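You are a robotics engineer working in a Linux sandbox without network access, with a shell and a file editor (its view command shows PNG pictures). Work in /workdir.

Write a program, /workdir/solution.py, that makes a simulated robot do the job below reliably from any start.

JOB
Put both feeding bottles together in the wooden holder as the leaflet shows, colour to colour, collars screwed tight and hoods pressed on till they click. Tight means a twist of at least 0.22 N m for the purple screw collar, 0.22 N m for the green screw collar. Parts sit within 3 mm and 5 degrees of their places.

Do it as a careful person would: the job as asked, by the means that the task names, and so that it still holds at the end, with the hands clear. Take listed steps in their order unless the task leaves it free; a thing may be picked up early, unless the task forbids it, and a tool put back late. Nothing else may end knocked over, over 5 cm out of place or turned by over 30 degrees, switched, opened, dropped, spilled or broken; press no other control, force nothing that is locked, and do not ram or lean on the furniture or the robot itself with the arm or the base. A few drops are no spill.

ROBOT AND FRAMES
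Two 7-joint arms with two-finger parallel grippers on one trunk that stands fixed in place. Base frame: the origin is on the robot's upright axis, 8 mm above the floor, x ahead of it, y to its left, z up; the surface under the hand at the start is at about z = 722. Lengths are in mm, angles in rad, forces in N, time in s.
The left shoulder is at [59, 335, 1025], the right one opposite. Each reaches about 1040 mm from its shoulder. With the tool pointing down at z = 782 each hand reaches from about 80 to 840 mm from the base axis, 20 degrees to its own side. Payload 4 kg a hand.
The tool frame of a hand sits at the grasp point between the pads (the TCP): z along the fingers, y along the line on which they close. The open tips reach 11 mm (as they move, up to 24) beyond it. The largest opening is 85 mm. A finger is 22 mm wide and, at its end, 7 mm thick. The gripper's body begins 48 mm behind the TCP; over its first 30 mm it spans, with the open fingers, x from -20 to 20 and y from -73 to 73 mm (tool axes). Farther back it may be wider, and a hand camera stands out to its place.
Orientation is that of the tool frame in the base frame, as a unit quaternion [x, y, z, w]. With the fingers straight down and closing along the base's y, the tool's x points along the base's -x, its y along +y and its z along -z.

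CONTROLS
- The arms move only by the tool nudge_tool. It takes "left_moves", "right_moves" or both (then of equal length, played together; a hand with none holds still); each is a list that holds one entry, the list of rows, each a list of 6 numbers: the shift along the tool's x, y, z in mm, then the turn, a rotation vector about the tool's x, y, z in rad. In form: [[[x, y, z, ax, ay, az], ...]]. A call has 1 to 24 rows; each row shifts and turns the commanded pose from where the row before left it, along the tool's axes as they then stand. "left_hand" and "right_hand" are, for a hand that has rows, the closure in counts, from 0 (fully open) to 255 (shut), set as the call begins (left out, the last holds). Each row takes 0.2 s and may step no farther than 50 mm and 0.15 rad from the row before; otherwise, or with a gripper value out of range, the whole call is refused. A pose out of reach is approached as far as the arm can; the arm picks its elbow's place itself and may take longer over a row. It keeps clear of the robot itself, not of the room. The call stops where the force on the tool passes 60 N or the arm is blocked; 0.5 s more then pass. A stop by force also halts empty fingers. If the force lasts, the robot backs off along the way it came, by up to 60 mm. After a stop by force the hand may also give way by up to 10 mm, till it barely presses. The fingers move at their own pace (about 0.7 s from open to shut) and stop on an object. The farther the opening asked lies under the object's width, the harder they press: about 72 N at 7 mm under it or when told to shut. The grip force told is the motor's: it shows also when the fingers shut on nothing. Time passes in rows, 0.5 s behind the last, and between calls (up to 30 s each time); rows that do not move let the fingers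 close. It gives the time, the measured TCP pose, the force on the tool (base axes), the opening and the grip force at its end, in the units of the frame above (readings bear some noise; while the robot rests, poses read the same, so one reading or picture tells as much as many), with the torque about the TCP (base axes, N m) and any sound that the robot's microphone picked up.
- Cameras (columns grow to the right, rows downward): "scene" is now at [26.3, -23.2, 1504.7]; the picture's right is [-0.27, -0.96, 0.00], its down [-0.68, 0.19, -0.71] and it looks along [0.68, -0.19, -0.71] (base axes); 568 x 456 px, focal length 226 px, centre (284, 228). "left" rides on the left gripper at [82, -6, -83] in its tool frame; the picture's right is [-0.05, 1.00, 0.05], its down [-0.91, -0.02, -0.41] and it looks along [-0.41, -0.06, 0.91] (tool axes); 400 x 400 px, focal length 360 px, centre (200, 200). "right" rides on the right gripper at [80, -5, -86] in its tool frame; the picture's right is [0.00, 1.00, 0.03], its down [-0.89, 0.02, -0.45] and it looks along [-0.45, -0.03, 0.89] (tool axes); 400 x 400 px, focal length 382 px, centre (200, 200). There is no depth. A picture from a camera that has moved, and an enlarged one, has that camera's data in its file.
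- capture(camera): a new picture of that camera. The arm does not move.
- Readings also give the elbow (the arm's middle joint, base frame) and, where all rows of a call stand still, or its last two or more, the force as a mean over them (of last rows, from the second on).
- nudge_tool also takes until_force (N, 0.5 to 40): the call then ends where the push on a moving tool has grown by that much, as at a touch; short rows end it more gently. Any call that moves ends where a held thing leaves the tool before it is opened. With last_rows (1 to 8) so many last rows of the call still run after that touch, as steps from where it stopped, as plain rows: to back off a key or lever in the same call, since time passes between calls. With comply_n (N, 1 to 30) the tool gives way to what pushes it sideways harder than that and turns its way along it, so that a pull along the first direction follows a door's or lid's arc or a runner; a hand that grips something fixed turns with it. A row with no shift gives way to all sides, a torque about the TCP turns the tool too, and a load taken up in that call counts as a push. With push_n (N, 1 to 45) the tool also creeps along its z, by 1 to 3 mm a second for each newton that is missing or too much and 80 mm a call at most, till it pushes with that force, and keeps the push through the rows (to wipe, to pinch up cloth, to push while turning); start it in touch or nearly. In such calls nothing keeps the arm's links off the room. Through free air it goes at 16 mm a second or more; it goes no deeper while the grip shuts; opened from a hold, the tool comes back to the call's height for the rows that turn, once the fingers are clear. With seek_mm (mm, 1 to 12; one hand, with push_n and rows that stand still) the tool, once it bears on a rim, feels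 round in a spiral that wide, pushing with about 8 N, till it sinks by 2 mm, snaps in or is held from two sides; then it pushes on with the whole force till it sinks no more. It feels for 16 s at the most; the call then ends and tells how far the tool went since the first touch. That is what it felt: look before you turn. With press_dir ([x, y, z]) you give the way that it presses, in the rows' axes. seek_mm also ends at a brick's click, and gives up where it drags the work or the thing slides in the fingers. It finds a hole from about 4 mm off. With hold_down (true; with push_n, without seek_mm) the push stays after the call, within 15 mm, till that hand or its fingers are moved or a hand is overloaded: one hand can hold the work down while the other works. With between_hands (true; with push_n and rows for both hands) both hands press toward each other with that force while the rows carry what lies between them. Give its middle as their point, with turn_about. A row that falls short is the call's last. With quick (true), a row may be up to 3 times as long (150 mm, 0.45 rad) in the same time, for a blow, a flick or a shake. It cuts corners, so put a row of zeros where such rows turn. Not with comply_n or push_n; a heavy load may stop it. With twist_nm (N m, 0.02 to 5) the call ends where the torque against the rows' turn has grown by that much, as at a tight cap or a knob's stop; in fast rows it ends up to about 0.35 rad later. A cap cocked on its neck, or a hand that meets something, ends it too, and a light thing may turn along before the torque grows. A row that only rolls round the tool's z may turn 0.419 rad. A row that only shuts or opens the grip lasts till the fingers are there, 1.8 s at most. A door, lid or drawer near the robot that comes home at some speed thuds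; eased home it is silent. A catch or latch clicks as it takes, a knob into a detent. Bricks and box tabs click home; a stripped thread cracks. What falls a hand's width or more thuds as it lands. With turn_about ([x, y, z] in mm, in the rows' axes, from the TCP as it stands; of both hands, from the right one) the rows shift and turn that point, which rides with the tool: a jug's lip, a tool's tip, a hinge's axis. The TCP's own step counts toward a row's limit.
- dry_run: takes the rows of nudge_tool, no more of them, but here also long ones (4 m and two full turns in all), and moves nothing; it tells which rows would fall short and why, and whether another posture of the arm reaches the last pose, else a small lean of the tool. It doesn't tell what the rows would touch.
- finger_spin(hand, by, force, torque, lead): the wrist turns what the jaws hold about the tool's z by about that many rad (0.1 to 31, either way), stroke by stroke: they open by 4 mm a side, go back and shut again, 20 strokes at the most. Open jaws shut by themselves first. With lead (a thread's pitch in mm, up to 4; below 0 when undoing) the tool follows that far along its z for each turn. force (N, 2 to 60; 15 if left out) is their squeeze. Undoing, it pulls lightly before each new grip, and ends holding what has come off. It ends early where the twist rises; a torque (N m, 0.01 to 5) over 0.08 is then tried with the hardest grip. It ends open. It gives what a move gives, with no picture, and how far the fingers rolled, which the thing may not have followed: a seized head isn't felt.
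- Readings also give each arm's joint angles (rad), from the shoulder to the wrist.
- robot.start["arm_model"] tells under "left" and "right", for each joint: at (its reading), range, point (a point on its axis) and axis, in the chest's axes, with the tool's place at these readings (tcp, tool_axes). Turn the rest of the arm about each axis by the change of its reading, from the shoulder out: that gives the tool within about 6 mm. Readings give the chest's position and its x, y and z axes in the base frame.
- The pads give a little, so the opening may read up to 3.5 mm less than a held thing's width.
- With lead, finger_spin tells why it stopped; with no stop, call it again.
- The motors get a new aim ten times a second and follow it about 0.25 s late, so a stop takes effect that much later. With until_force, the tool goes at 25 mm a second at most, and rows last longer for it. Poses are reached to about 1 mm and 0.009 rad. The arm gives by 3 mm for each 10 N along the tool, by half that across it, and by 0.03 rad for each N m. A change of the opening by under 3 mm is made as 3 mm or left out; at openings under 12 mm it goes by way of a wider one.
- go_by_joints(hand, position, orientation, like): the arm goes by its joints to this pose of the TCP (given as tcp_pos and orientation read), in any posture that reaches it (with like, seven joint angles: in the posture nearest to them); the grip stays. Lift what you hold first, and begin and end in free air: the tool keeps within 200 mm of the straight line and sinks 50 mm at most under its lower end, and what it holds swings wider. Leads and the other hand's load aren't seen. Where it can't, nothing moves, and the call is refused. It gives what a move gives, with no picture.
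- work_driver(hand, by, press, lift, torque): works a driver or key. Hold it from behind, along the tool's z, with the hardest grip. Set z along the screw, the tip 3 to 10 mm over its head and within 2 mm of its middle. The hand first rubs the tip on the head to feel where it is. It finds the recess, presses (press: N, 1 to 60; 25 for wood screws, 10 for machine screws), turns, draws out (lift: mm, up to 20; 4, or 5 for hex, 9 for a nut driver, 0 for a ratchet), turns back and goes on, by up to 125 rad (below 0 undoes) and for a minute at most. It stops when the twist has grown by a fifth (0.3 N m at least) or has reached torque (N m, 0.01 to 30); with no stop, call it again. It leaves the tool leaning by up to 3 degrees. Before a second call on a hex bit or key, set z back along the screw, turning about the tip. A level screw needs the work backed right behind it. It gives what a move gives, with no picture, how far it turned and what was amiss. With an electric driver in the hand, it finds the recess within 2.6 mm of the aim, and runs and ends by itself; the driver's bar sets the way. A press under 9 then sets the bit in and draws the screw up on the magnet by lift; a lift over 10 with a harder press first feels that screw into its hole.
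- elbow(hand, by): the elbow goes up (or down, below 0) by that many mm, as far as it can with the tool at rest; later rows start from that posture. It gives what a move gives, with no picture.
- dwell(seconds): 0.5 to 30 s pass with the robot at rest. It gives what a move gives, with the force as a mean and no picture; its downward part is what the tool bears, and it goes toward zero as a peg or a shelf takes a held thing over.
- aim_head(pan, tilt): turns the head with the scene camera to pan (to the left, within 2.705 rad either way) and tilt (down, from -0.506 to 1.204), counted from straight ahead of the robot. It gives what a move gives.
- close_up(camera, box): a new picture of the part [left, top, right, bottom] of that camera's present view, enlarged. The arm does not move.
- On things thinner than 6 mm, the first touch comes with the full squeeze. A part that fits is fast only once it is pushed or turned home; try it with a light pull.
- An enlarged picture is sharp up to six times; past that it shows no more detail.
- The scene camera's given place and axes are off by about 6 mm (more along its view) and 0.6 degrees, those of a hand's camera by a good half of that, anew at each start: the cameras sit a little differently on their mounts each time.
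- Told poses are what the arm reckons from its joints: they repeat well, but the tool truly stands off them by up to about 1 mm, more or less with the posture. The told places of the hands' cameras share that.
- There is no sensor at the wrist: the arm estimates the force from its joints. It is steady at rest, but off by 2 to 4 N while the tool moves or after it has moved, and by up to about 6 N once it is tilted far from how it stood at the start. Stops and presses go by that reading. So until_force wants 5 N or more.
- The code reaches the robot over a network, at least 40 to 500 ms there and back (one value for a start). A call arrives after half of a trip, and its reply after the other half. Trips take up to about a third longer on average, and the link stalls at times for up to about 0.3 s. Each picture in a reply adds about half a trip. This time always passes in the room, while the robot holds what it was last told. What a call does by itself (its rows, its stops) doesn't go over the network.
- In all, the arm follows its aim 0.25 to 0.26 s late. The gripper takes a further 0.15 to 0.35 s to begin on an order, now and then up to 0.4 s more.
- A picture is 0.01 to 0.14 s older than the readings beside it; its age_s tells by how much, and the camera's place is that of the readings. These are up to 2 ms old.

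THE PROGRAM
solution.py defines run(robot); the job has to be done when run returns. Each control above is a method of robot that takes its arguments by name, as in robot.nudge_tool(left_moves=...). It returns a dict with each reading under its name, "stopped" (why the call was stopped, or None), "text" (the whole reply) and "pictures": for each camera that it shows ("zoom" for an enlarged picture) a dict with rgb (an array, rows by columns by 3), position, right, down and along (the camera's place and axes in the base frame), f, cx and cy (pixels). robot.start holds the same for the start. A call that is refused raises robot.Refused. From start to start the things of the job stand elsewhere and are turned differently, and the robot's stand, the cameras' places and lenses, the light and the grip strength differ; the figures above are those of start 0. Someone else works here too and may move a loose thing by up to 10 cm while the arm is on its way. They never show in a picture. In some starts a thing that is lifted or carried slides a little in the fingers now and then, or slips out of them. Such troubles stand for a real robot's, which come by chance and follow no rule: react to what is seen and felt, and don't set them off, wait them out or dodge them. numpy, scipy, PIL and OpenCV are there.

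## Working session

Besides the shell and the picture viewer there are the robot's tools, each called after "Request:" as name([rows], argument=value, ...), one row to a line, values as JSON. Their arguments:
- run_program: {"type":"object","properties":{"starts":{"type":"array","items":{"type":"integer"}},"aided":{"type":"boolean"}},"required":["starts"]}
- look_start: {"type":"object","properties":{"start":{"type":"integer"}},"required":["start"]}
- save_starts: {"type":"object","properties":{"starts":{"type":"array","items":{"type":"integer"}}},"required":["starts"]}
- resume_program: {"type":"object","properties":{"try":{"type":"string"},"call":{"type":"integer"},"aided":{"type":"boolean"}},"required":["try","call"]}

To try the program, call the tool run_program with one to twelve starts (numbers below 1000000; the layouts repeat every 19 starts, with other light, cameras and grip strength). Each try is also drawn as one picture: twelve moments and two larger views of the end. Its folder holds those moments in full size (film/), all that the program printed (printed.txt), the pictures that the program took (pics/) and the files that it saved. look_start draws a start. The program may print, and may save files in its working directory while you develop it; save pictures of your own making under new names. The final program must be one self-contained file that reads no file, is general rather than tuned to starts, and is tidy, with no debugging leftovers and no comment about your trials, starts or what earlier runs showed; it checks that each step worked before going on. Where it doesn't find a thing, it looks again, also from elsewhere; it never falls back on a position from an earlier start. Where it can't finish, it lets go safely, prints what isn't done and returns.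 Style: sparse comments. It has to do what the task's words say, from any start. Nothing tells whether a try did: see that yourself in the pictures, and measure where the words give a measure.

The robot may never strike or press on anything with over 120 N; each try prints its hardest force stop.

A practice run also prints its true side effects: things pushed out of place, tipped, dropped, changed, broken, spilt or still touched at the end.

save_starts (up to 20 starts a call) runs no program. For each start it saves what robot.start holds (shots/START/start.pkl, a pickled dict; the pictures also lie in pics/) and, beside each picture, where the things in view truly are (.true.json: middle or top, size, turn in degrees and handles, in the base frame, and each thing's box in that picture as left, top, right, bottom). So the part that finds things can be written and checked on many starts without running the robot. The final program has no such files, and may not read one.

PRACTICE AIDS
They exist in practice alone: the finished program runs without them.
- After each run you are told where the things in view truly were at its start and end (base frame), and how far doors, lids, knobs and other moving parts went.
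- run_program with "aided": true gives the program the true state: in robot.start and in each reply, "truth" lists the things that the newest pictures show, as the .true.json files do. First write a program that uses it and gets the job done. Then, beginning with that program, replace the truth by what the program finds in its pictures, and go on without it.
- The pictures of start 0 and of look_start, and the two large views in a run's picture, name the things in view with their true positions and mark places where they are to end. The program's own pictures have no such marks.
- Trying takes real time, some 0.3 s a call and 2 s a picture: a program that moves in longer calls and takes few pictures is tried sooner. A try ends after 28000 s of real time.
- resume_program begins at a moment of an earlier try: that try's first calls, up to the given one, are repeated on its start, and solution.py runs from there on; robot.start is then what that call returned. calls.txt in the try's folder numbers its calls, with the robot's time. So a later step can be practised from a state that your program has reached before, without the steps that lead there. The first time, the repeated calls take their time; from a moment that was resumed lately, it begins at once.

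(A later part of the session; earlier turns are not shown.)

```bash
cd /workdir && cat src/d_find.py src/g_plan.py
```

```text
# ---------------------------------------------------------------- finding parts

# Log red/green, log blue/green and log brightness, each less that of the leaflet's paper.
TINTS = [("white", 0.02, -0.05, -0.05), ("wood", 0.17, -0.34, -0.36), ("wood", 0.15, -0.46, -0.4),
         ("purple", 0.32, 0.59, -0.6), ("purple", 0.12, 0.33, -0.53), ("blue", -0.56, 0.32, -0.53),
         ("green", -0.74, -0.37, -0.74), ("green", -0.42, -0.2, -0.62)]
SHADES = [("grey", -0.07, 0.06, -0.3), ("dark", -0.04, 0.06, -1.3)]
PAINTS = {"holder": "wood", "teat": "wood", "insert": "white", "tube": "blue"}
# The leans at which a part comes to rest when it has fallen over.
FALLEN = {"bottle": [1.571], "insert": [1.13, 2.2, np.pi], "tube": [1.534], "teat": [1.876],
          "collar": [1.571, np.pi], "hood": [1.571, 2.08, np.pi]}
HEADINGS = np.arange(24) * np.pi / 12
ASKEW = freedom((5, 5, 5), (0.1, 0.1, 0.1))


def disc(radius):
    return cv2.getStructuringElement(cv2.MORPH_ELLIPSE, (2 * max(1, int(radius)) + 1,) * 2)


def grown(mask, radius):
    return cv2.dilate(mask.astype(np.uint8), disc(radius)) > 0


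def opened(mask, radius):
    return cv2.morphologyEx(mask.astype(np.uint8), cv2.MORPH_OPEN, disc(radius)) > 0


def blobs(mask, least):
    """The pixels (x, y) of each connected patch of at least that area, the largest first."""
    count, labels, stats, _ = cv2.connectedComponentsWithStats(mask.astype(np.uint8))
    large = [k for k in range(1, count) if stats[k, cv2.CC_STAT_AREA] >= least]
    return sorted((np.argwhere(labels == k)[:, ::-1] for k in large), key=len, reverse=True)


def tints(rgb):
    r, g, b = np.log(cv2.GaussianBlur(rgb, (0, 0), 0.8).astype(np.float32) + 8).transpose(2, 0, 1)
    return np.stack([r - g, b - g, (r + g + b) / 3], axis=-1)


def paints(tint, top, hue_only=False):
    """A mask for each paint. `tint` is a picture less the table top's tint, `top` that tint less the paper's."""
    palette = [("table", *top), ("table", *(top - [0, 0, 0.4]))] + TINTS + SHADES * (not hue_only)
    weights = np.float32([1, 1, 0 if hue_only else 0.1])
    nearest = np.argmin([(tint + np.float32(top - t[1:])) ** 2 @ weights for t in palette], axis=0)
    names = np.array([t[0] for t in palette])
    return {name: (names == name)[nearest] for name in set(names)}


def paint_share(view, painted, body, screens):
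    """How much of a body's visible paint shows in the right colour."""
    quads = body.world(body.shape.patches(painted=True))
    facing = np.cross(quads[:, 3] - quads[:, 1], quads[:, 2] - quads[:, 0]).repeat(2, axis=0) / 4
    points = ([[3, 1, 1, 3], [1, 3, 3, 1]] @ quads).reshape(-1, 3) / 8 + 0.3 * unit(facing)
    areas = np.sum(facing * unit(view.eye - points), axis=1) - 0.1 * np.linalg.norm(facing, axis=1)
    seen = (areas > 0) & view.shows(view.project(points))
    for screen in (body, *screens):
        seen &= ~screen.hides(points, view.eye)
    x, y = (view.project(points[seen]) + 0.5).astype(int).T
    return (areas[seen] @ painted[PAINTS.get(body.kind, body.colour)][y, x] + 25) / (areas[seen].sum() + 25)


class Sighting:
    """A view of the table with its pixels sorted by colour."""

    def __init__(self, view, table):
        self.view, self.table = view, table
        tint, bare = tints(view.rgb), table.bare_points()
        self.bare = bare[view.shows(view.project(bare))]
        self.tint = tint - np.median(self.sample(tint, self.bare), axis=0)
        self.painted = paints(self.tint, table.tint)
        self.grain = view.mm_per_pixel(self.bare.mean(axis=0))

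    def sample(self, image, points):
        x, y = np.moveaxis(np.clip(self.view.project(points) + 0.5, 0, self.view.size - 1).astype(int), -1, 0)
        return image[y, x]

    def top_tint(self):
        """The table top's tint less that of the leaflet, which is the largest pale thing on it."""
        tint = self.sample(self.tint, self.bare)
        pale = tint[(tint[:, 0] > 0.06) & (abs(tint[:, 1] + 0.2) < 0.23) & (tint[:, 2] > 0.1)]
        return -np.median(pale, axis=0) if len(pale) > 80 else self.table.tint

    def covered(self, bodies):
        mask = np.zeros(self.tint.shape[:2], bool)
        for body in bodies:
            mask |= self.view.mask(body)
        return mask

    def paint_area(self, body):
        return self.painted[PAINTS.get(body.kind, body.colour)][self.view.mask(body, True)].sum() * self.grain ** 2

    def rim(self):
        """The outline of the table top."""
        top = blobs(opened(self.painted["table"], 8 / self.grain), 1)[0]
        return self.view.on_plane(cv2.convexHull(top.astype(np.int32))[:, 0], self.table.z)[:, :2].astype(np.float32)

    def paper(self):
        """Where the leaflet is, whose pictures look like the parts."""
        table, mask = self.table, np.zeros(self.tint.shape[:2], np.uint8)
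        for blob in blobs(opened(self.painted["white"], 2 / self.grain), 4000 / self.grain ** 2):
            inside = [p for p in blob[::len(blob) // 1500 + 1] if table.inset(self.view.on_plane(p, table.z)) > 40]
            if len(inside) > 2:
                cv2.fillConvexPoly(mask, cv2.convexHull(np.int32(inside)), 1)
        return mask > 0

    def matched(self, evidence, body, pixel, reach):
        """How well a body's colour agrees with the evidence within `reach` mm of a pixel, and the body there."""
        view, z = self.view, body.middle[2]
        body = body.posed(body.p + view.on_plane(pixel, z) - body.middle)
        fine = view.mm_per_pixel(body.middle)
        half = int((1.3 * body.span + 6) / fine)
        blank = np.zeros((2 * half + 1, 2 * half + 1, 3), np.uint8)
        patch = View(blank, view.eye, view.axes, view.f, view.centre - pixel + half)
        inner = patch.mask(body, painted=True)
        # A tube stands only in something, which hides its foot.
        sunk = body.kind == "tube" and body.lean < 0.1
        if sunk:
            low, high = patch.project(np.array([body.at(30), body.top]))
            inner &= (np.dstack(np.indices(inner.shape)[::-1]) - low) @ (high - low) > 0
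        around = grown(inner, 5 / fine) & ~grown(inner, 1)
        pattern = inner / (inner.sum() + 1) - 0.5 * around / (around.sum() + 1)
        reach = int(reach / fine)
        window = cv2.getRectSubPix(evidence, (2 * (half + reach) + 1,) * 2, tuple(map(float, pixel)))
        _, merit, _, where = cv2.minMaxLoc(cv2.matchTemplate(window, pattern.astype(np.float32), cv2.TM_CCORR))
        body = body.posed(body.p + view.on_plane(pixel + where - reach, z) - body.middle)
        if sunk:
            beside = np.array([body.at(30) + 14 * level(a) for a in HEADINGS])
            merit += 0.15 - 0.7 * self.sample(self.painted["table"], beside).mean()
        return merit, body

    def find(self, wanted, known):
        """Bodies of the wanted sorts, the clearest first. The known ones explain what they cover."""
        table, paper, wanted, found = self.table, self.paper(), list(wanted), []
        covered = grown(self.covered(known) | opened(self.painted["blue"], 20 / self.grain), 2 / self.grain)
        for bar, paint in itertools.product((1.5, 1.25, 1.0, 0.85), ("wood", *COLOURS, "blue", "white")):
            painted = self.painted[paint]
            for blob in blobs(opened(painted & ~covered, 1), 90 / self.grain ** 2):
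                sorts = {s for s in wanted if PAINTS.get(s[0], s[1]) == paint}
                if not sorts or table.inset(self.view.on_plane(blob.mean(axis=0), table.z + 30)) < -30:
                    continue
                evidence = np.where(covered, 0, np.where(painted, 1, -0.6)).astype(np.float32)
                evidence[[0, -1]] = evidence[:, [0, -1]] = 0
                reach = 25 + min(np.ptp(blob, axis=0).max() * self.grain / 2, 60)
                trials = [self.matched(evidence, b, blob.mean(axis=0), reach)
                          for s in sorts for b in table.poses(*s, fallen=bar < 1.5)]
                trials = [(merit, b) for merit, b in trials if merit > bar - 0.6 and table.inset(b.middle) > 0
                          and not self.sample(paper, b.top if b.kind == "holder" else b.p)]
                trials.sort(key=lambda t: 0.3 * (t[1].lean > 0.3) - t[0])
                trials = [(merit, fit(self.view, b, sliding(b, 6, 0.5), known + found, search=6, reach=4))
                          for merit, b in trials[:5]]
                merits = [merit + b.score - 0.12 * (b.lean > 0.3) for merit, b in trials]
                if trials and max(merits) > bar:
                    body = trials[np.argmax(merits)][1]
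                    wanted.remove(body.sort)
                    found.append(body)
                    covered |= grown(self.view.mask(body), 2 / self.grain)
        return found

    def hints(self, kind, colour):
        """Rough poses of a part that may lie anyhow, also on other things: a list for each patch of its colour."""
        table, paint = self.table, PAINTS.get(kind, colour)
        part = Body(kind, UP * table.z, table.scale, colour=colour)
        others = table.bodies(but=[table.holder])
        alike = [b for b in others if PAINTS.get(b.kind, b.colour) == paint or (b.kind == "bottle" and not colour)]
        wood = self.painted["wood"] & grown(self.view.mask(table.holder), 4 / self.grain)
        # The holder is a little redder than a teat.
        wood &= wood.any() and self.tint[..., 0] > np.median(self.tint[wood, 0]) - 0.045
        known = wood | self.paper() | grown(self.covered(alike), 2 / self.grain)
        strange = opened(self.painted[paint] & ~known, 1)
        evidence = np.where(strange, 1, np.where(self.covered(others), 0, -0.6)).astype(np.float32)
        evidence[[0, -1]] = evidence[:, [0, -1]] = 0
        poses = [body for lean in HEADINGS[:13] for floor in (0, 36, 125, 165)
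                 for body in leaning(part, lean, table.z + floor * table.scale)]
        for blob in [b for b in blobs(strange, 90 / self.grain ** 2) if len(b) < 6000 / self.grain ** 2][:4]:
            trials = sorted((self.matched(evidence, b, blob.mean(axis=0), 30) for b in poses), key=lambda t: -t[0])
            if trials[0][0] > 0.3 and table.inset(trials[0][1].middle) > 0:
                yield [body for _, body in trials[:40]]

    def follow_holder(self):
        """The holder, sought round its last place; the bottles in it may hide much of it."""
        table, old = self.table, self.table.holder
        evidence = np.float32(self.painted["wood"]) - self.painted["table"] - 2 * np.float32(self.paper())
        trials = [self.matched(evidence, b, self.view.project(old.middle), 130) for b in table.poses(*old.sort, False)]
        options = []
        for merit, body in sorted(trials, key=lambda t: -t[0])[:5]:
            screens = [b.seen_from(old.p, old.R).carried(body.p, body.R) for b in table.stacked()]
            body = fit(self.view, body, sliding(body, 6, 0.5), screens, search=10, reach=4)
            options.append((merit + body.score, body))
        return max(options, key=lambda option: option[0])[1]

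    def find_stand(self, tubes, screens):
        """The block that these tubes stand in."""
        table, pitch = self.table, SHAPES["stand"].pitch * self.table.scale
        guesses = [Body("stand", at_height(tube.p, table.z) + level(a) * pitch, table.scale, turn(UP * a))
                   for tube in tubes for a in HEADINGS]
        return clearest(fit(self.view, g, sliding(g, 1, 0.5), screens, reach=5) for g in guesses)


def leaning(body, lean, floor):
    """A body at one lean to all sides, resting on a level."""
    body = body.posed(body.p, turn([0, lean, 0])).resting(floor)
    return [body.turned(turn(UP * a), body.p) for a in np.linspace(0, 2 * np.pi, int(body.span * np.sin(lean)) + 2)[1:]]


def wobbled(match, bodies):
    """The best fit that is reached by tipping some fitted bodies to and fro."""
    for by, keep in ((0.3, 4), (0.15, 3), (0.07, 2)):
        bodies = sorted(bodies, key=lambda body: body.score)[-keep:]
        tipped = [b.turned(turn(b.R @ level(a) * by), b.middle) for b in bodies for a in HEADINGS[::6]]
        bodies += [match(body, ASKEW, search, 3) for body in tipped + bodies for search in (0, 8)]
    return clearest(bodies)


def sliding(body, across, up):
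    """The freedom of a body that rests on something level."""
    spins = isinstance(body.shape, Block) or 0.3 < body.lean < 2.8
    return freedom((across, across, up), (0.004, 0.004, 0.1 * spins))


# ---------------------------------------------------------------- planning

# The width at which a part is gripped, and the height on it down to which the fingers reach.
GRIPS = {"bottle": (52, 66), "insert": (22.4, 11.2), "tube": (15, 91), "teat": (27.6, 6),
         "collar": (46.5, 3), "hood": (48, 14), "holder": (52, 23)}
# A grip that comes from a part's foot end takes it by its middle, where these have another width.
GIRTHS = {"insert": 35.6, "tube": 8.4}
STEADY_AT = 58
TILTS = (0, 0.15, 0.3, 0.45, 0.6, 0.75, 0.9, 1.05, 1.2, 1.4, 1.9, 2.1, 2.4, 2.75, np.pi,
         -0.2, -0.45, -0.7, -0.9, -1.1, -1.4, -1.9, -2.1, -2.4, -2.75)
# How much wider than a part the fingers are opened.
SPARE, SNUG = 20, 11
# The lean from which a flat part that is let go drops onto its foot.
RIGHTING = 0.95
# The holder has to stay within 50 mm and 30 degrees of its place.
MOST_SHIFT, MOST_TURN = 43, 0.45


def width_of(body, tilt=0.0):
    return (abs(tilt) > 1.7 and GIRTHS.get(body.kind) or GRIPS[body.kind][0]) * body.scale


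def grasp_pose(body, yaw, tilt, low=None):
    """The tool's pose for a grip across the body's axis; yaw and tilt count in the body's frame."""
    R = body.R @ tool_axes(yaw, tilt)
    corner = np.sign(tilt) * PAD * (R[:, 0] - np.cos(2 * tilt) * body.R @ level(yaw))
    tip = body.at(low or GRIPS[body.kind][1]) + corner if abs(tilt) < 1.7 else body.middle + 6 * R[:, 2]
    lift = max(0, body.bottom + 2 + PAD * abs(R[2, 0]) - tip[2])
    tip = tip + lift * (UP - 0.45 * body.axis * (body.kind == "tube" and abs(tilt) < 1.3))
    return tip - R[:, 2] * tip_reach(width_of(body, tilt)), R


def lowest_tip(R, opening=0.0):
    """From the TCP to between the points where the finger tips touch something level."""
    return R[:, 2] * tip_reach(opening) - PAD * R[:, 0] * (R[2, 0] > 0.05)


def overturned(body):
    """Whether a flat part lies so that it can only be gripped from its foot end."""
    return body.kind in ("insert", "collar") and body.lean > 2.05


def cheapest(options):
    return min(options, key=lambda option: option[0])


def ball_gap(a, b):
    return float((cdist(a[:, :3], b[:, :3]) - a[:, 3:] - b[:, 3]).min())


class Planner:
    """Chooses hands, grips, viewpoints and paths that are in reach and clear of things."""

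    def __init__(self, table, hands):
        self.table, self.hands = table, hands
        self.tried = []

    def other(self, hand):
        return self.hands[hand is self.hands[0]]

    def gap(self, hand, p, R, q, but=()):
        """How far the hand and its load keep off the table, its things and the other arm."""
        balls = hand.balls(p, R, q, hand.opening)
        if hand.held:
            balls = np.vstack([balls, dots(hand.held.carried(p, R).surface[::9])])
        return min(self.table.clearance(balls, but), (balls[:, 2] - balls[:, 3]).min() - self.table.z,
                   ball_gap(balls, self.other(hand).present_balls()))

    def clear_poses(self, hand, poses, gap):
        return [(p, R) for p, R in poses if (q := hand.joints(p, R)) is not None and self.gap(hand, p, R, q) > gap]

    def effort(self, hand, body, yaw, tilt, but, rise=70.0, low=None, spare=SPARE):
        """How awkward it is to come down on a body with this grip."""
        p, R = grasp_pose(body, yaw, tilt, low)
        if R[2, 2] > 0.05:
            return np.inf
        q, raised = hand.joints(p, R), hand.joints(p + UP * rise, R)
        if q is None or raised is None:
            return np.inf
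        balls = hand.balls(p, R, q, width_of(body, tilt) + spare)
        heights = balls[:, 2] - balls[:, 3]
        gap = min(self.table.clearance(balls, but), heights[PAD_BALLS:].min() - self.table.z)
        if gap < -6 or heights.min() < min(body.bottom, self.table.z):
            return np.inf
        strain = sum(max(0, 0.7 - j[3], 10 * (j[3] - 2.35)) + 3 * max(0, 0.45 - abs(j[5])) for j in (q, raised))
        return strain + 0.12 * abs(q[6]) + 0.2 * abs(q[4]) + max(0, 18 - gap) ** 2 / 80 + 2 * max(0, 2 - gap)

    def best_yaw(self, hand, body, tilt, but, rise=70.0):
        across = heading(body.R[2])
        ways = [(3 * abs(roll), across + half + roll) for half in (0, np.pi) for roll in (0, -0.2, 0.2, -0.42, 0.42)]
        ways = [(0, yaw) for yaw in HEADINGS] if abs(body.axis[2]) > 0.95 else ways
        return cheapest((cost + self.effort(hand, body, yaw, tilt, but, rise), yaw) for cost, yaw in ways)

    def carry(self, body, goal, beside, rise):
        """The cheapest way to take a body to a goal in one grip: (cost, hand, tilt, yaw there, yaw at the goal)."""
        ways, picks, puts = [], [], []
        for hand, tilt in itertools.product(self.hands, [t for t in TILTS if abs(t) > 1.7 or not overturned(body)]):
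            hides_tip = body.kind == "tube" and (0.5 < tilt < 1 or tilt < -0.3)
            failures = sum(h is hand and abs(t - tilt) < 0.25 for h, t in self.tried)
            slant = abs(tilt) + 0.2 * (tilt < 0) + 1.5 * hides_tip + max(0, failures - 1) ** 2 / 2
            pick, yaw = self.best_yaw(hand, body, tilt, [body])
            put, goal_yaw = self.best_yaw(hand, goal, tilt, [body, *beside], rise)
            ways.append((pick + put + slant, hand, tilt, yaw, goal_yaw))
            picks.append(pick + slant / 2)
            puts.append(put + slant)
        return cheapest(ways), min(picks) + min(puts)

    def stopover(self, body, goal, beside, rise):
        """The way to a bare place where a body can be gripped better for its goal, and the body as it is left there."""
        later = Planner(copy.copy(self.table), self.hands)
        later.table.loose = [b for b in self.table.loose if b is not body]
        options, spots, stands = [(np.inf, np.inf)], later.table.free_spots()[:5], body.kind != "tube"
        for lean in [RIGHTING * overturned(body)] * stands + FALLEN[body.kind]:
            rest = body.posed(body.p, turn([0, lean, 0]))
            for spot in spots:
                upright, there = body.posed(spot, np.eye(3)), rest.posed(rest.p + spot - rest.middle).resting(spot[2])
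                for stop in [there.turned(turn(UP * a), spot) for a in (HEADINGS[::3] if 0 < lean < 3 else [0])]:
                    way = self.carry(body, stop, [], 70)[0]
                    if way[0] < cheapest(options)[0]:
                        onward = later.carry(stop if lean > RIGHTING else upright, goal, beside, rise)[0][0]
                        if lean > RIGHTING and stands:
                            onward = min(onward, 2 + later.carry(stop, upright, [], 70)[0][0])
                        options.append((way[0] + min(onward, 20), *way, stop))
                if cheapest(options)[0] < 4 + 2 * body.lean:
                    return cheapest(options)[1:]
            if cheapest(options)[0] < 14:
                break
        return cheapest(options)[1:]

    def dragging(self, body):
        """How shut finger tips, behind a body or on it, draw it to a freer place: (hand, place, axes, shift)."""
        table, options = self.table, [(np.inf,)]
        for a, behind in itertools.product(HEADINGS[::2], (True, False)):
            way = level(a)
            places = [body.middle + far * way for far in (15, 50)]
            room = sum(min(45, table.clearance(dots(place), [body])) for place in places)
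            cost = 0.2 * length(places[1][:2] - [560, 0]) - room - 8 * behind
            back = ((body.middle - body.surface) @ way).max() + 16 if behind else -5
            for hand, tilt, yaw in itertools.product(self.hands, (0, 0.3, 0.6, 0.9), HEADINGS[::3]):
                R, shift = tool_axes(yaw, tilt), (50 + 10 * behind) * way
                p = body.middle - back * way - lowest_tip(R)
                poses = [(place, R, hand.joints(place, R)) for place in (p + 4 * UP, p + 60 * UP, p + shift + 4 * UP)]
                if cost + 8 * tilt > cheapest(options)[0] or any(q is None for _, _, q in poses):
                    continue
                gap = min(table.clearance(hand.balls(*pose, 0), [body]) for pose in poses)
                if gap > -8 and not (behind and min(table.clearance(hand.balls(*pose, 0)) for pose in poses[:2]) < 0):
                    options.append((cost + 8 * tilt + 4 * max(0, 6 - gap), hand, p, R, shift))
        if len(options) == 1 or (body.kind in ("bottle", "tube") and body.lean < 0.3):
            raise Trouble(f"the {body.kind} is out of reach")
        return cheapest(options)[1:]

    def vantage(self, hand, p, R, body):
        """A pose near (p, R) from which the hand's camera sees as much as it can of a body."""
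        others, options = self.table.bodies(but=[body]), [(np.inf,)]
        sideways = [np.zeros(3)] + [level(a) * r for r in (30, 60) for a in HEADINGS[::3]]
        sights = [hand.lens.eye + far * np.array([x, y, 1]) @ hand.lens.axes
                  for x in (-0.25, 0, 0.25) for y in (-0.2, 0.1, 0.35) for far in (200, 270, 340)]
        places = [p + UP * up + side for up in (0, 35, 70, 120) for side in sideways]
        for nod, spin in itertools.product((0, -0.3, -0.6, 0.3), (0, 0.5, -0.5)):
            axes = turn(UP * spin) @ R @ turn([0, nod, 0])
            for place in places + [body.middle - axes @ sight for sight in sights]:
                near_edge = max(0, min(110, self.table.inset(p)) - self.table.inset(place)) if hand.held else 0
                detour = 0.002 * (length(place - p) + near_edge) + 0.7 * abs(nod) + 0.4 * abs(spin)
                q = hand.joints(place, axes) if detour < cheapest(options)[0] else None
                if q is None or self.gap(hand, place, axes, q) < 12:
                    continue
                view = hand.camera(place, axes)
                end_on = max(0, 0.25 - angle(view.eye - body.middle, body.axis)) * (body.kind in ("bottle", "hood"))
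                shown = share_shown(view, body, hand.screens(place, axes) + others)
                options.append((1 - shown + end_on + detour, place, axes))
        if len(options) == 1:
            raise Trouble(f"there is no clear view of the {body.kind}")
        return cheapest(options)[1:]

    def path(self, hand, p, R):
        """Three poses that lead to (p, R) over whatever stands between, and the posture at the second; or None."""
        def raised(place, axes, z):
            place = at_height(place, max(place[2], z))
            inward = -level(heading(place - axes[:, 2] * LINKS[2] - hand.shoulder))
            places = (place + inward * d for d in (0, 15, -15, 30, -30, 60, -60, 100, 150))
            return next(((v, axes) for v in places if hand.joints(v, axes) is not None), None)

        options = [(-3, None)]
        for z in min(p[2], hand.p[2]) + np.arange(0, 330, 30):
            poses = [raised(hand.p, hand.R, 0), raised(hand.p, hand.R, z), raised(p, R, z), (p, R)]
            if None in poses or hand.joints(p, R) is None:
                continue
            qs = [hand.joints(*pose, like) for pose, like in zip(poses, [hand.q] * 2 + [hand.joints(p, R)] * 2)]
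            gaps = []
            for k, straight in enumerate((True, False, True)):
                n = int(abs(qs[k + 1] - qs[k]) @ [25, 20, 0, 15, 8, 8, 3]) + 2
                for q, place in zip(np.linspace(qs[k], qs[k + 1], n), np.linspace(poses[k][0], poses[k + 1][0], n)):
                    joints, axes = hand.chain(q)
                    gaps.append(self.gap(hand, *((place, poses[k][1]) if straight else (joints[-1], axes)), q))
            if min(gaps) > min(25, gaps[0] - 1, gaps[-1] - 1):
                return *poses[1:], qs[2]
            options.append((-min(gaps), (*poses[1:], qs[2])))
        return cheapest(options)[1]

    def screwing(self, stack):
        """How a collar is best turned: cost, (hand, first yaw, tilt, stroke), the other hand's (yaw, tilt)."""
        bottle, collar = (b.posed(b.p, np.eye(3)) for b in (stack[0], stack[-1]))
        yaws = np.arange(48) * np.pi / 24

        def grips(hand, body, tilt, rise, low=None):
            for yaw in yaws:
                cost = self.effort(hand, body, yaw, tilt, stack, rise, low, SNUG)
                p, R = grasp_pose(body, yaw, tilt, low)
                balls = hand.balls(p, R, hand.joints(p, R), width_of(body) + SNUG) if cost < 12 else None
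                yield cost, (yaw, tilt), balls

        def crowding(balls, others):
            gap = 15 if balls is None or others is None else ball_gap(balls, others)
            return max(0, 15 - gap) ** 2 / 15

        options = [(np.inf, None, None)]
        for hand in self.hands:
            helper = self.other(hand)
            holds = [g for tilt in (1.1, 1.25, 1.4, 1.55) for g in grips(helper, bottle, tilt, 130, STEADY_AT)]
            holds = sorted((g for g in holds if g[0] < 12), key=lambda g: g[0]) + [(25, None, None)]
            for tilt in TILTS[:9]:
                turns = list(grips(hand, collar, tilt, 65))
                for cost, hold, holding in holds:
                    if cost + 2 * tilt > cheapest(options)[0]:
                        break
                    costs = [c + crowding(balls, holding) for c, _, balls in turns]
                    for steps in (2, 3, 4, 6, 8, 12, 16, 20, 24):
                        worst = np.max([np.roll(costs, k) for k in range(steps + 1)], axis=0)
                        options.append((cost + worst.min() + 2 * tilt + 10 / steps,
                                        (hand, yaws[np.argmin(worst)], tilt, yaws[steps]), hold))
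        return cheapest(options)

    def holder_place(self):
        """Where the holder had best stand for screwing, there or close by, and the (hand, yaw, tilt) to slide it."""
        table, holder = self.table, self.table.holder

        def awkwardness(place):
            later = copy.copy(table)
            later.holder, later.loose = place, [b for b in table.loose if b.kind in ORDER[4:]]
            later.stacks = {c: [Body(kind, later.seat(kind, c), table.scale) for kind in ORDER[:5]] for c in COLOURS}
            return max(Planner(later, self.hands).screwing(stack)[0] for stack in later.stacks.values())

        options = [(awkwardness(holder), holder, None)]
        inward = heading(max((hand.shoulder - holder.p for hand in self.hands), key=length))
        shifts = [np.zeros(3)] + [MOST_SHIFT * level(inward + a) for a in (0, 0.6, -0.6, 1.2, -1.2)]
        moves = [(4 + shift.any() + 2 * abs(a), shift, a) for shift in shifts for a in (0, MOST_TURN, -MOST_TURN)]
        for bother, shift, a in sorted(moves[1:], key=lambda move: move[0]):
            place = holder.posed(holder.p + shift, turn(UP * a) @ holder.R)
            room = table.clearance(dots(place.edges(UP, 4)[0] - UP * 25), [holder])
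            if room > 15 and bother + 1.5 < cheapest(options)[0]:
                grips = itertools.product(self.hands, (np.pi / 2, -np.pi / 2), (0, 0.2, -0.2))
                cost, grip = cheapest((max(self.effort(hand, b, *way, [holder]) for b in (holder, place)), (hand, *way))
                                      for hand, *way in grips)
                options.append((awkwardness(place) + bother + cost, place, grip))
        return cheapest(options)[1:]

    def reach_for(self, body, beside):
        """The handiest way to come down on a body's top: the hand and the tool's axes."""
        over = body.posed(body.top - UP * GRIPS[body.kind][1] * body.scale, np.eye(3))
        options = []
        for hand, tilt in itertools.product(self.hands, TILTS[:7]):
            cost, yaw = self.best_yaw(hand, over, tilt, beside, 45)
            options.append((cost + 2 * tilt, hand, tool_axes(yaw, tilt)))
        if not np.isfinite(cheapest(options)[0]):
            raise Trouble(f"the {body.kind} is out of reach")
        return cheapest(options)[1:]
```

```bash
cd /workdir && ls runs | tail -70 | tr '\n' ' '; echo; for r in runs/049* runs/050* runs/051* runs/052*; do echo "== $r"; head -8 $r/printed.txt | cut -c1-160; done
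```

```text
043_start55 044_start209 044_start210 044_start211 044_start212 044_start213 044_start214 044_start215 044_start216 045_start217 045_start218 045_start220 045_start221 045_start222 045_start223 046_start224 046_start225 047_start226 047_start227 047_start229 047_start230 048_start226 049_start300 049_start301 049_start302 049_start303 049_start304 049_start305 049_start306 049_start307 050_start307 051_start305 051_start307 051_start308 051_start309 051_start310 051_start311 051_start312 051_start313 052_start400 052_start401 052_start402 052_start403 052_start404 052_start405 052_start406 052_start407 052_start408 052_start409 053_start305 053_start401 054_start305 054_start401 054_start402 054_start404 055_start16 055_start305 055_start311 055_start401 056_start305 056_start311 056_start401 057_start305 057_start307 057_start311 057_start401 058_start305 058_start307 058_start311 058_start401 
== runs/049_start300
Both bottles are put together.
real 1571 cpu 73
== runs/049_start301
Both bottles are put together.
real 1730 cpu 87
== runs/049_start302
bringing holder within reach: fingers met something beside holder
placing green bottle: bottle did not come up with hand
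Both bottles are put together.
real 2013 cpu 130
== runs/049_start303
placing teat of purple bottle: teat is not where it was seen
Both bottles are put together.
real 1690 cpu 87
== runs/049_start304
Both bottles are put together.
real 2094 cpu 73
== runs/049_start305
placing tube of purple bottle: tube is not in its seat
Both bottles are put together.
real 2236 cpu 138
== runs/049_start306
Both bottles are put together.
real 1846 cpu 92
== runs/049_start307
placing teat of purple bottle: teat did not come up with hand
placing teat of purple bottle: teat did not come up with hand
placing teat of purple bottle: teat did not come up with hand
placing teat of green bottle: teat did not come up with hand
placing teat of green bottle: teat did not come up with hand
Both bottles are put together.
real 2219 cpu 186
== runs/050_start307
[ 688.7 -284.2  761.6] 48.6
7 L27.0/2 L27.0/8 L24.3/5 | 24.3/5 24.3/5 | 24.3/6 24.3/5
4 L27.0/2 27.0/1 27.0/2 | 27.0/2 27.0/2 | 27.0/2 27.0/2
5.5 25.1/4 25.1/4 25.1/5 | 24.7/3 25.1/4 | 24.7/4 25.1/4
7 L26.2/11 23.9/5 23.9/5 | 23.9/5 23.9/5 | 23.9/5 23.9/6
8.5 22.8/8 22.8/8 22.8/8 | 22.8/8 22.8/8 | 22.8/8 22.8/9
10 21.7/12 21.7/12 21.7/12 | 21.7/12 21.7/13 | 21.7/12 21.7/12
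12 20.9/16 20.9/16 20.9/16 | 20.9/16 20.9/16 | 20.9/16 21.3/16
== runs/051_start305
placing insert of green bottle: insert is not where it was seen
placing teat of green bottle: teat is not in its seat
placing teat of green bottle: fingers met something beside teat
placing teat of green bottle: teat is not in its seat
fastening teat of green bottle: teat does not go home
fastening teat of green bottle: teat does not go home
placing purple hood: hood did not come up with hand
Both bottles are put together.
== runs/051_start307
Both bottles are put together.
real 1825 cpu 67
== runs/051_start308
Both bottles are put together.
real 1797 cpu 64
== runs/051_start309
placing tube of purple bottle: left hand was stopped on its way: stopped (left hand): he
Both bottles are put together.
real 2168 cpu 99
== runs/051_start310
Both bottles are put together.
real 1734 cpu 66
== runs/051_start311
placing teat of green bottle: teat is not where it was seen
placing green hood: right hand was stopped on its way: stopped (right hand): held thing left
Both bottles are put together.
real 1941 cpu 77
== runs/051_start312
placing insert of purple bottle: insert did not come up with hand
placing purple hood: right hand was stopped on its way: stopped (right hand): held thing lef
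Both bottles are put together.
real 2259 cpu 134
== runs/051_start313
placing purple hood: right hand was stopped on its way: stopped (right hand): held thing lef
Both bottles are put together.
real 1838 cpu 95
== runs/052_start400
Both bottles are put together.
== runs/052_start401
While placing the green bottle: the right hand was stopped on its way: stopped (right hand): the held thing left the tool; the commanded pose is now the measure
While placing the teat of the green bottle: the teat did not come up with the hand
While placing the teat of the green bottle: the teat is not in its seat
While placing the teat of the green bottle: the teat is out of reach
While placing the teat of the green bottle: the teat is out of reach
While placing the teat of the green bottle: the teat is out of reach
While placing the teat of the green bottle: the teat is out of reach
While placing the teat of the green bottle: the teat is out of reach
== runs/052_start402
Both bottles are put together.
== runs/052_start403
While placing the teat of the green bottle: the teat is not where it was seen
Both bottles are put together.
== runs/052_start404
Both bottles are put together.
== runs/052_start405
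Both bottles are put together.
== runs/052_start406
While placing the purple bottle: the right hand was stopped on its way: stopped (right hand): the held thing left the tool; the commanded pose is now the measur
While placing the green bottle: the left hand was stopped on its way: stopped (left hand): the held thing left the tool; the commanded pose is now the measured 
While placing the green bottle: the left hand was stopped on its way
While placing the teat of the purple bottle: the teat is not where it was seen
Both bottles are put together.
== runs/052_start407
Both bottles are put together.
== runs/052_start408
Both bottles are put together.
== runs/052_start409
While placing the purple hood: the fingers met something beside the hood
Both bottles are put together.
```

```bash
cd /workdir && cat src/b_shapes.py | sed -n 1,250p
```

```text
# ---------------------------------------------------------------- shapes

class Lathe:
    """A solid of revolution. Its (r, z) profile runs up the outside and down the inside."""

    def __init__(self, outer, inner=(), rings=(), paint=None):
        self.profile = np.array(list(outer) + list(inner), float)
        self.outer = np.array(outer, float)
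        self.rings = rings
        self.radius, self.height = self.outer.max(axis=0)
        self.paint = np.array(paint or [*self.profile, outer[0]], float)
        self.solid = np.zeros((int(self.height * 8) + 3, int(self.radius * 8) + 3), np.uint8)
        cv2.fillPoly(self.solid, [np.round(self.profile * 8).astype(np.int32)], 1)
        self.solid = cv2.erode(self.solid, np.ones((3, 3), np.uint8)).astype(bool)
        self.solid[0] = False

    def hides(self, points, eye):
        """Which of the points (own frame) the solid hides from the eye."""
        way = unit(eye - points)
        middle = np.sum((UP * self.height / 2 - points) * way, axis=1)
        span = np.hypot(self.radius, self.height / 2)
        first, last = np.maximum(middle - span, 0.4), np.maximum(middle + span, 0.5)
        steps = first[:, None] + (last - first)[:, None] * np.linspace(0, 1, 70) ** 1.5
        q = points[:, None] + way[:, None] * steps[..., None]
        r = np.minimum(np.hypot(q[..., 0], q[..., 1]) * 8 + 0.5, self.solid.shape[1] - 1).astype(int)
        z = np.clip(q[..., 2] * 8 + 0.5, 0, self.solid.shape[0] - 1).astype(int)
        return self.solid[z, r].any(axis=1)

    def edges(self, eye, gap):
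        """Points and tangents of the outlines and creases that the eye (own frame) sees."""
        rho, azimuth = max(np.hypot(eye[0], eye[1]), 1e-3), heading(eye)
        corners = self.profile
        sides = np.roll(corners, -1, axis=0) - corners
        normals = unit(sides[:, ::-1] * [1, -1])
        found = []

        def circle(r, z, before, after):
            a = np.linspace(0, 2 * np.pi, max(8, int(2 * np.pi * r / gap)), endpoint=False)
            sight = np.stack([rho * np.cos(a) - r, np.full_like(a, eye[2] - z)], axis=1)
            f0, f1 = sight @ before > 0, sight @ after > 0
            sharp = before @ after < 0.75 or before is after
            a = a[(f0 != f1) | (f0 & f1 & sharp)] + azimuth
            zero = np.zeros_like(a)
            found.append(np.stack([r * np.cos(a), r * np.sin(a), z + zero, -np.sin(a), np.cos(a), zero], axis=1))

        for i, ((r, z), side, normal) in enumerate(zip(corners, sides, normals)):
            if r > 0.5:
                circle(r, z, normals[i - 1], normal)
            if abs(normal[0]) < 1e-3 or max(r, r + side[0]) < 0.5:
                continue
            c = (r * normal[0] - normal[1] * (eye[2] - z)) / (normal[0] * rho)
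            if abs(c) < 1:
                n = max(1, int(round(length(side) / gap)))
                rz = corners[i] + side * ((np.arange(n) + 0.5) / n)[:, None]
                for a in (azimuth + np.arccos(c), azimuth - np.arccos(c)):
                    lift = np.array([level(a), UP])
                    found.append(np.hstack([rz @ lift, np.tile(unit(side) @ lift, (n, 1))]))
        wall = np.array([1.0, 0.0])
        for r, z in self.rings:
            circle(r, z, wall, wall)
        found = np.vstack(found)
        found = found[~self.hides(found[:, :3], eye)]
        return found[:, :3], found[:, 3:]

    def patches(self, painted=False):
        """Quadrilaterals that cover the surface, or its coloured part."""
        rz = self.paint if painted else np.vstack([self.profile, self.profile[0]])
        a = np.linspace(0, 2 * np.pi, 17)
        grid = np.stack([np.outer(rz[:, 0], np.cos(a)), np.outer(rz[:, 0], np.sin(a)),
                         np.outer(rz[:, 1], np.ones_like(a))], axis=-1)
        return np.stack([grid[:-1, :-1], grid[1:, :-1], grid[1:, 1:], grid[:-1, 1:]], axis=2).reshape(-1, 4, 3)

    def distance(self, q):
        """A rough distance of points (own frame) from the solid."""
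        z = np.clip(q[..., 2], 0, self.height)
        widest = np.maximum.accumulate(self.outer[::-1, 0])[::-1]
        out = np.hypot(q[..., 0], q[..., 1]) - np.interp(z - 4, self.outer[:, 1], widest)
        over = np.maximum(q[..., 2] - self.height, -q[..., 2])
        return np.hypot(np.maximum(out, 0), np.maximum(over, 0)) + np.minimum(np.maximum(out, over), 0)


class Block:
    """A block with two round holes in its top, on its x axis."""

    def __init__(self, size, pitch, bore, floor):
        self.half = np.array(size[:2]) / 2
        self.height, self.pitch, self.bore, self.floor = size[2], pitch, bore, floor
        self.radius, self.profile = length(self.half), np.array([[0, 0], [0, self.height]])
        self.top = np.array([[*(self.half * k), self.height] for k in ((1, 1), (-1, 1), (-1, -1), (1, -1))])

    def hides(self, points, eye):
        way = eye - points
        on_top = points + way * ((self.height - points[:, 2]) / way[:, 2])[:, None]
        q = points[:, None] + (on_top - points)[:, None] * np.linspace(0.1, 1, 8)[:, None]
        return (points[:, 2] < self.height - 0.1) & (abs(q[..., :2]) < self.half).all(axis=2).any(axis=1)

    def edges(self, eye, gap):
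        points, tangents = [], []
        for a, b in zip(self.top, np.roll(self.top, -1, axis=0)):
            f = np.linspace(0.05, 0.95, int(length(b - a) / gap / 2))[:, None]
            points.append(a + (b - a) * f)
            tangents.append(unit(b - a) + 0 * f)
        a = np.linspace(0, 2 * np.pi, int(2 * np.pi * self.bore / gap), endpoint=False)
        for x in (-self.pitch, self.pitch):
            points.append(np.stack([x + self.bore * np.cos(a), self.bore * np.sin(a), self.height + 0 * a], axis=1))
            tangents.append(np.stack([-np.sin(a), np.cos(a), 0 * a], axis=1))
        return np.vstack(points), np.vstack(tangents)

    def patches(self, painted=False):
        top, foot = self.top, self.top * [1, 1, 0]
        return np.array([top[::-1]] + [[top[i - 1], top[i], foot[i], foot[i - 1]] for i in range(4)])

    def distance(self, q):
        return box_distance(q, np.array([*-self.half, 0]), np.array([*self.half, self.height]))


def box_distance(q, low, high):
    d = np.maximum(low - q, q - high)
    return np.linalg.norm(np.maximum(d, 0), axis=-1) + np.minimum(d.max(axis=-1), 0)


SHAPES = {
    "holder": Block((190, 86, 36), pitch=51, bore=27.2, floor=10),
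    "stand": Block((90, 60, 36), pitch=25, bore=5.7, floor=6),
    "bottle": Lathe([(0, 0), (23, 0), (26, 3), (26, 90), (17, 108), (17, 122)],
                    [(15.4, 122), (15.4, 108), (24.4, 2.5), (0, 2.5)],
                    rings=[(26, 70), (26, 86)], paint=[(26, 70), (26, 86)]),
    "insert": Lathe([(4.6, 0), (13.5, 0), (14.5, 1), (14.5, 8), (17.8, 8), (17.8, 10), (11.2, 10), (11.2, 19),
                     (10, 20)], [(6.2, 20), (4.6, 18.4)]),
    "tube": Lathe([(2, 0), (3.2, 0), (4.2, 2), (4.2, 90), (7.5, 90), (7.5, 99), (6.5, 100)], [(2, 100)]),
    "teat": Lathe([(12, 0), (17.8, 0), (17.8, 2.2), (13.9, 2.2), (13.8, 16), (11.3, 24), (5.5, 31), (4.3, 37),
                   (5.5, 40.5), (4, 44), (0, 46)], [(0, 30), (10, 22)]),
    "collar": Lathe([(19.5, 0), (23.6, 0), (23.6, 12), (21.2, 12), (21.2, 18), (20.2, 19)],
                    [(14.2, 19), (14.2, 16.5), (19.5, 16.5)]),
    "hood": Lathe([(22, 0), (24, 0), (24, 37), (14, 52), (10, 53.6), (0, 54)], [(0, 52), (22, 36)],
                  rings=[(24, 4)]),
}


class Body:
    """A shape at a place: `p` is the middle of its foot, the columns of `R` are its axes."""

    def __init__(self, kind, p, scale, R=None, colour=None, squash=1.0):
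        self.kind, self.colour, self.scale, self.squash = kind, colour, scale, squash
        self.shape = SHAPES[kind]
        self.p = np.array(p, float)
        self.R = np.eye(3) if R is None else R
        self.stretch = scale * np.array([1, squash, 1])
        self.score = self.evidence = 0.0

    @property
    def sort(self):
        return self.kind, self.colour

    @property
    def axis(self):
        return self.R[:, 2]

    @property
    def lean(self):
        return angle(self.axis, UP)

    @property
    def middle(self):
        return self.at(self.shape.height / 2)

    @property
    def top(self):
        return self.at(self.shape.height)

    @property
    def span(self):
        """The radius of a ball round the middle that holds the body."""
        return self.scale * np.hypot(self.shape.radius, self.shape.height / 2)

    @property
    def surface(self):
        return self.world(self.shape.patches()).reshape(-1, 3)

    @property
    def bottom(self):
        r, z = self.shape.profile.T * self.scale
        return self.p[2] + (z * self.axis[2] - r * length(self.axis[:2])).min()

    def at(self, height):
        return self.p + self.axis * height * self.scale

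    def local(self, points):
        return (points - self.p) @ self.R / self.stretch

    def world(self, points):
        return (points * self.stretch) @ self.R.T + self.p

    def posed(self, p, R=None):
        return Body(self.kind, p, self.scale, self.R if R is None else R, self.colour, self.squash)

    def turned(self, R, pivot):
        return self.posed(pivot + R @ (self.p - pivot), R @ self.R)

    def resting(self, z):
        """This body, raised or lowered till it touches the level z."""
        return self.posed(self.p + UP * (z - self.bottom))

    def carried(self, p, R):
        """This body, given in a frame at (p, R), in the base frame."""
        return self.posed(p + R @ self.p, R @ self.R)

    def seen_from(self, p, R):
        return self.posed(R.T @ (self.p - p), R.T @ self.R)

    def hides(self, points, eye):
        way = unit(eye - points)
        near = np.linalg.norm(np.cross(self.middle - points, way), axis=1) < self.span
        near[near] = self.shape.hides(self.local(points[near]), self.local(eye))
        return near

    def distance(self, points):
        return self.shape.distance(self.local(points)) * self.scale

    def edges(self, eye, gap):
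        points, tangents = self.shape.edges(self.local(eye), gap)
        return self.world(points), unit(tangents * self.stretch) @ self.R.T

    def hole(self, sign):
        """The middle of the floor of one of a block's holes."""
        return self.world(np.array([sign * self.shape.pitch, 0, self.shape.floor]))


class Fingers:
    """The finger pads and their links, as far as they show in a hand camera."""

    def __init__(self, p, R, opening):
        self.p, self.R, self.half, self.tip = p, R, opening / 2, tip_reach(opening)

    def hides(self, points, eye):
        q, e = (points - self.p) @ self.R, (eye - self.p) @ self.R
        hidden = np.zeros(len(q), bool)
        boxes = [([-12, self.half - 0.8, -60], [12, self.half + 9, self.tip + 1]),
                 ([-9, self.half + 7, -60], [9, self.half + 17, self.tip - 5]),
                 ([-20, self.half - 3, -90], [20, self.half + 34, self.tip - 37])]
        for (low, high), side in itertools.product(boxes, (1, -1)):
            a = q * [1, side, 1]
            way = e * [1, side, 1] - a + 1e-9
            t0, t1 = (low - a) / way, (high - a) / way
            hidden |= np.maximum(np.minimum(t0, t1).max(axis=1), 0) < np.maximum(t0, t1).min(axis=1)
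        return hidden
```

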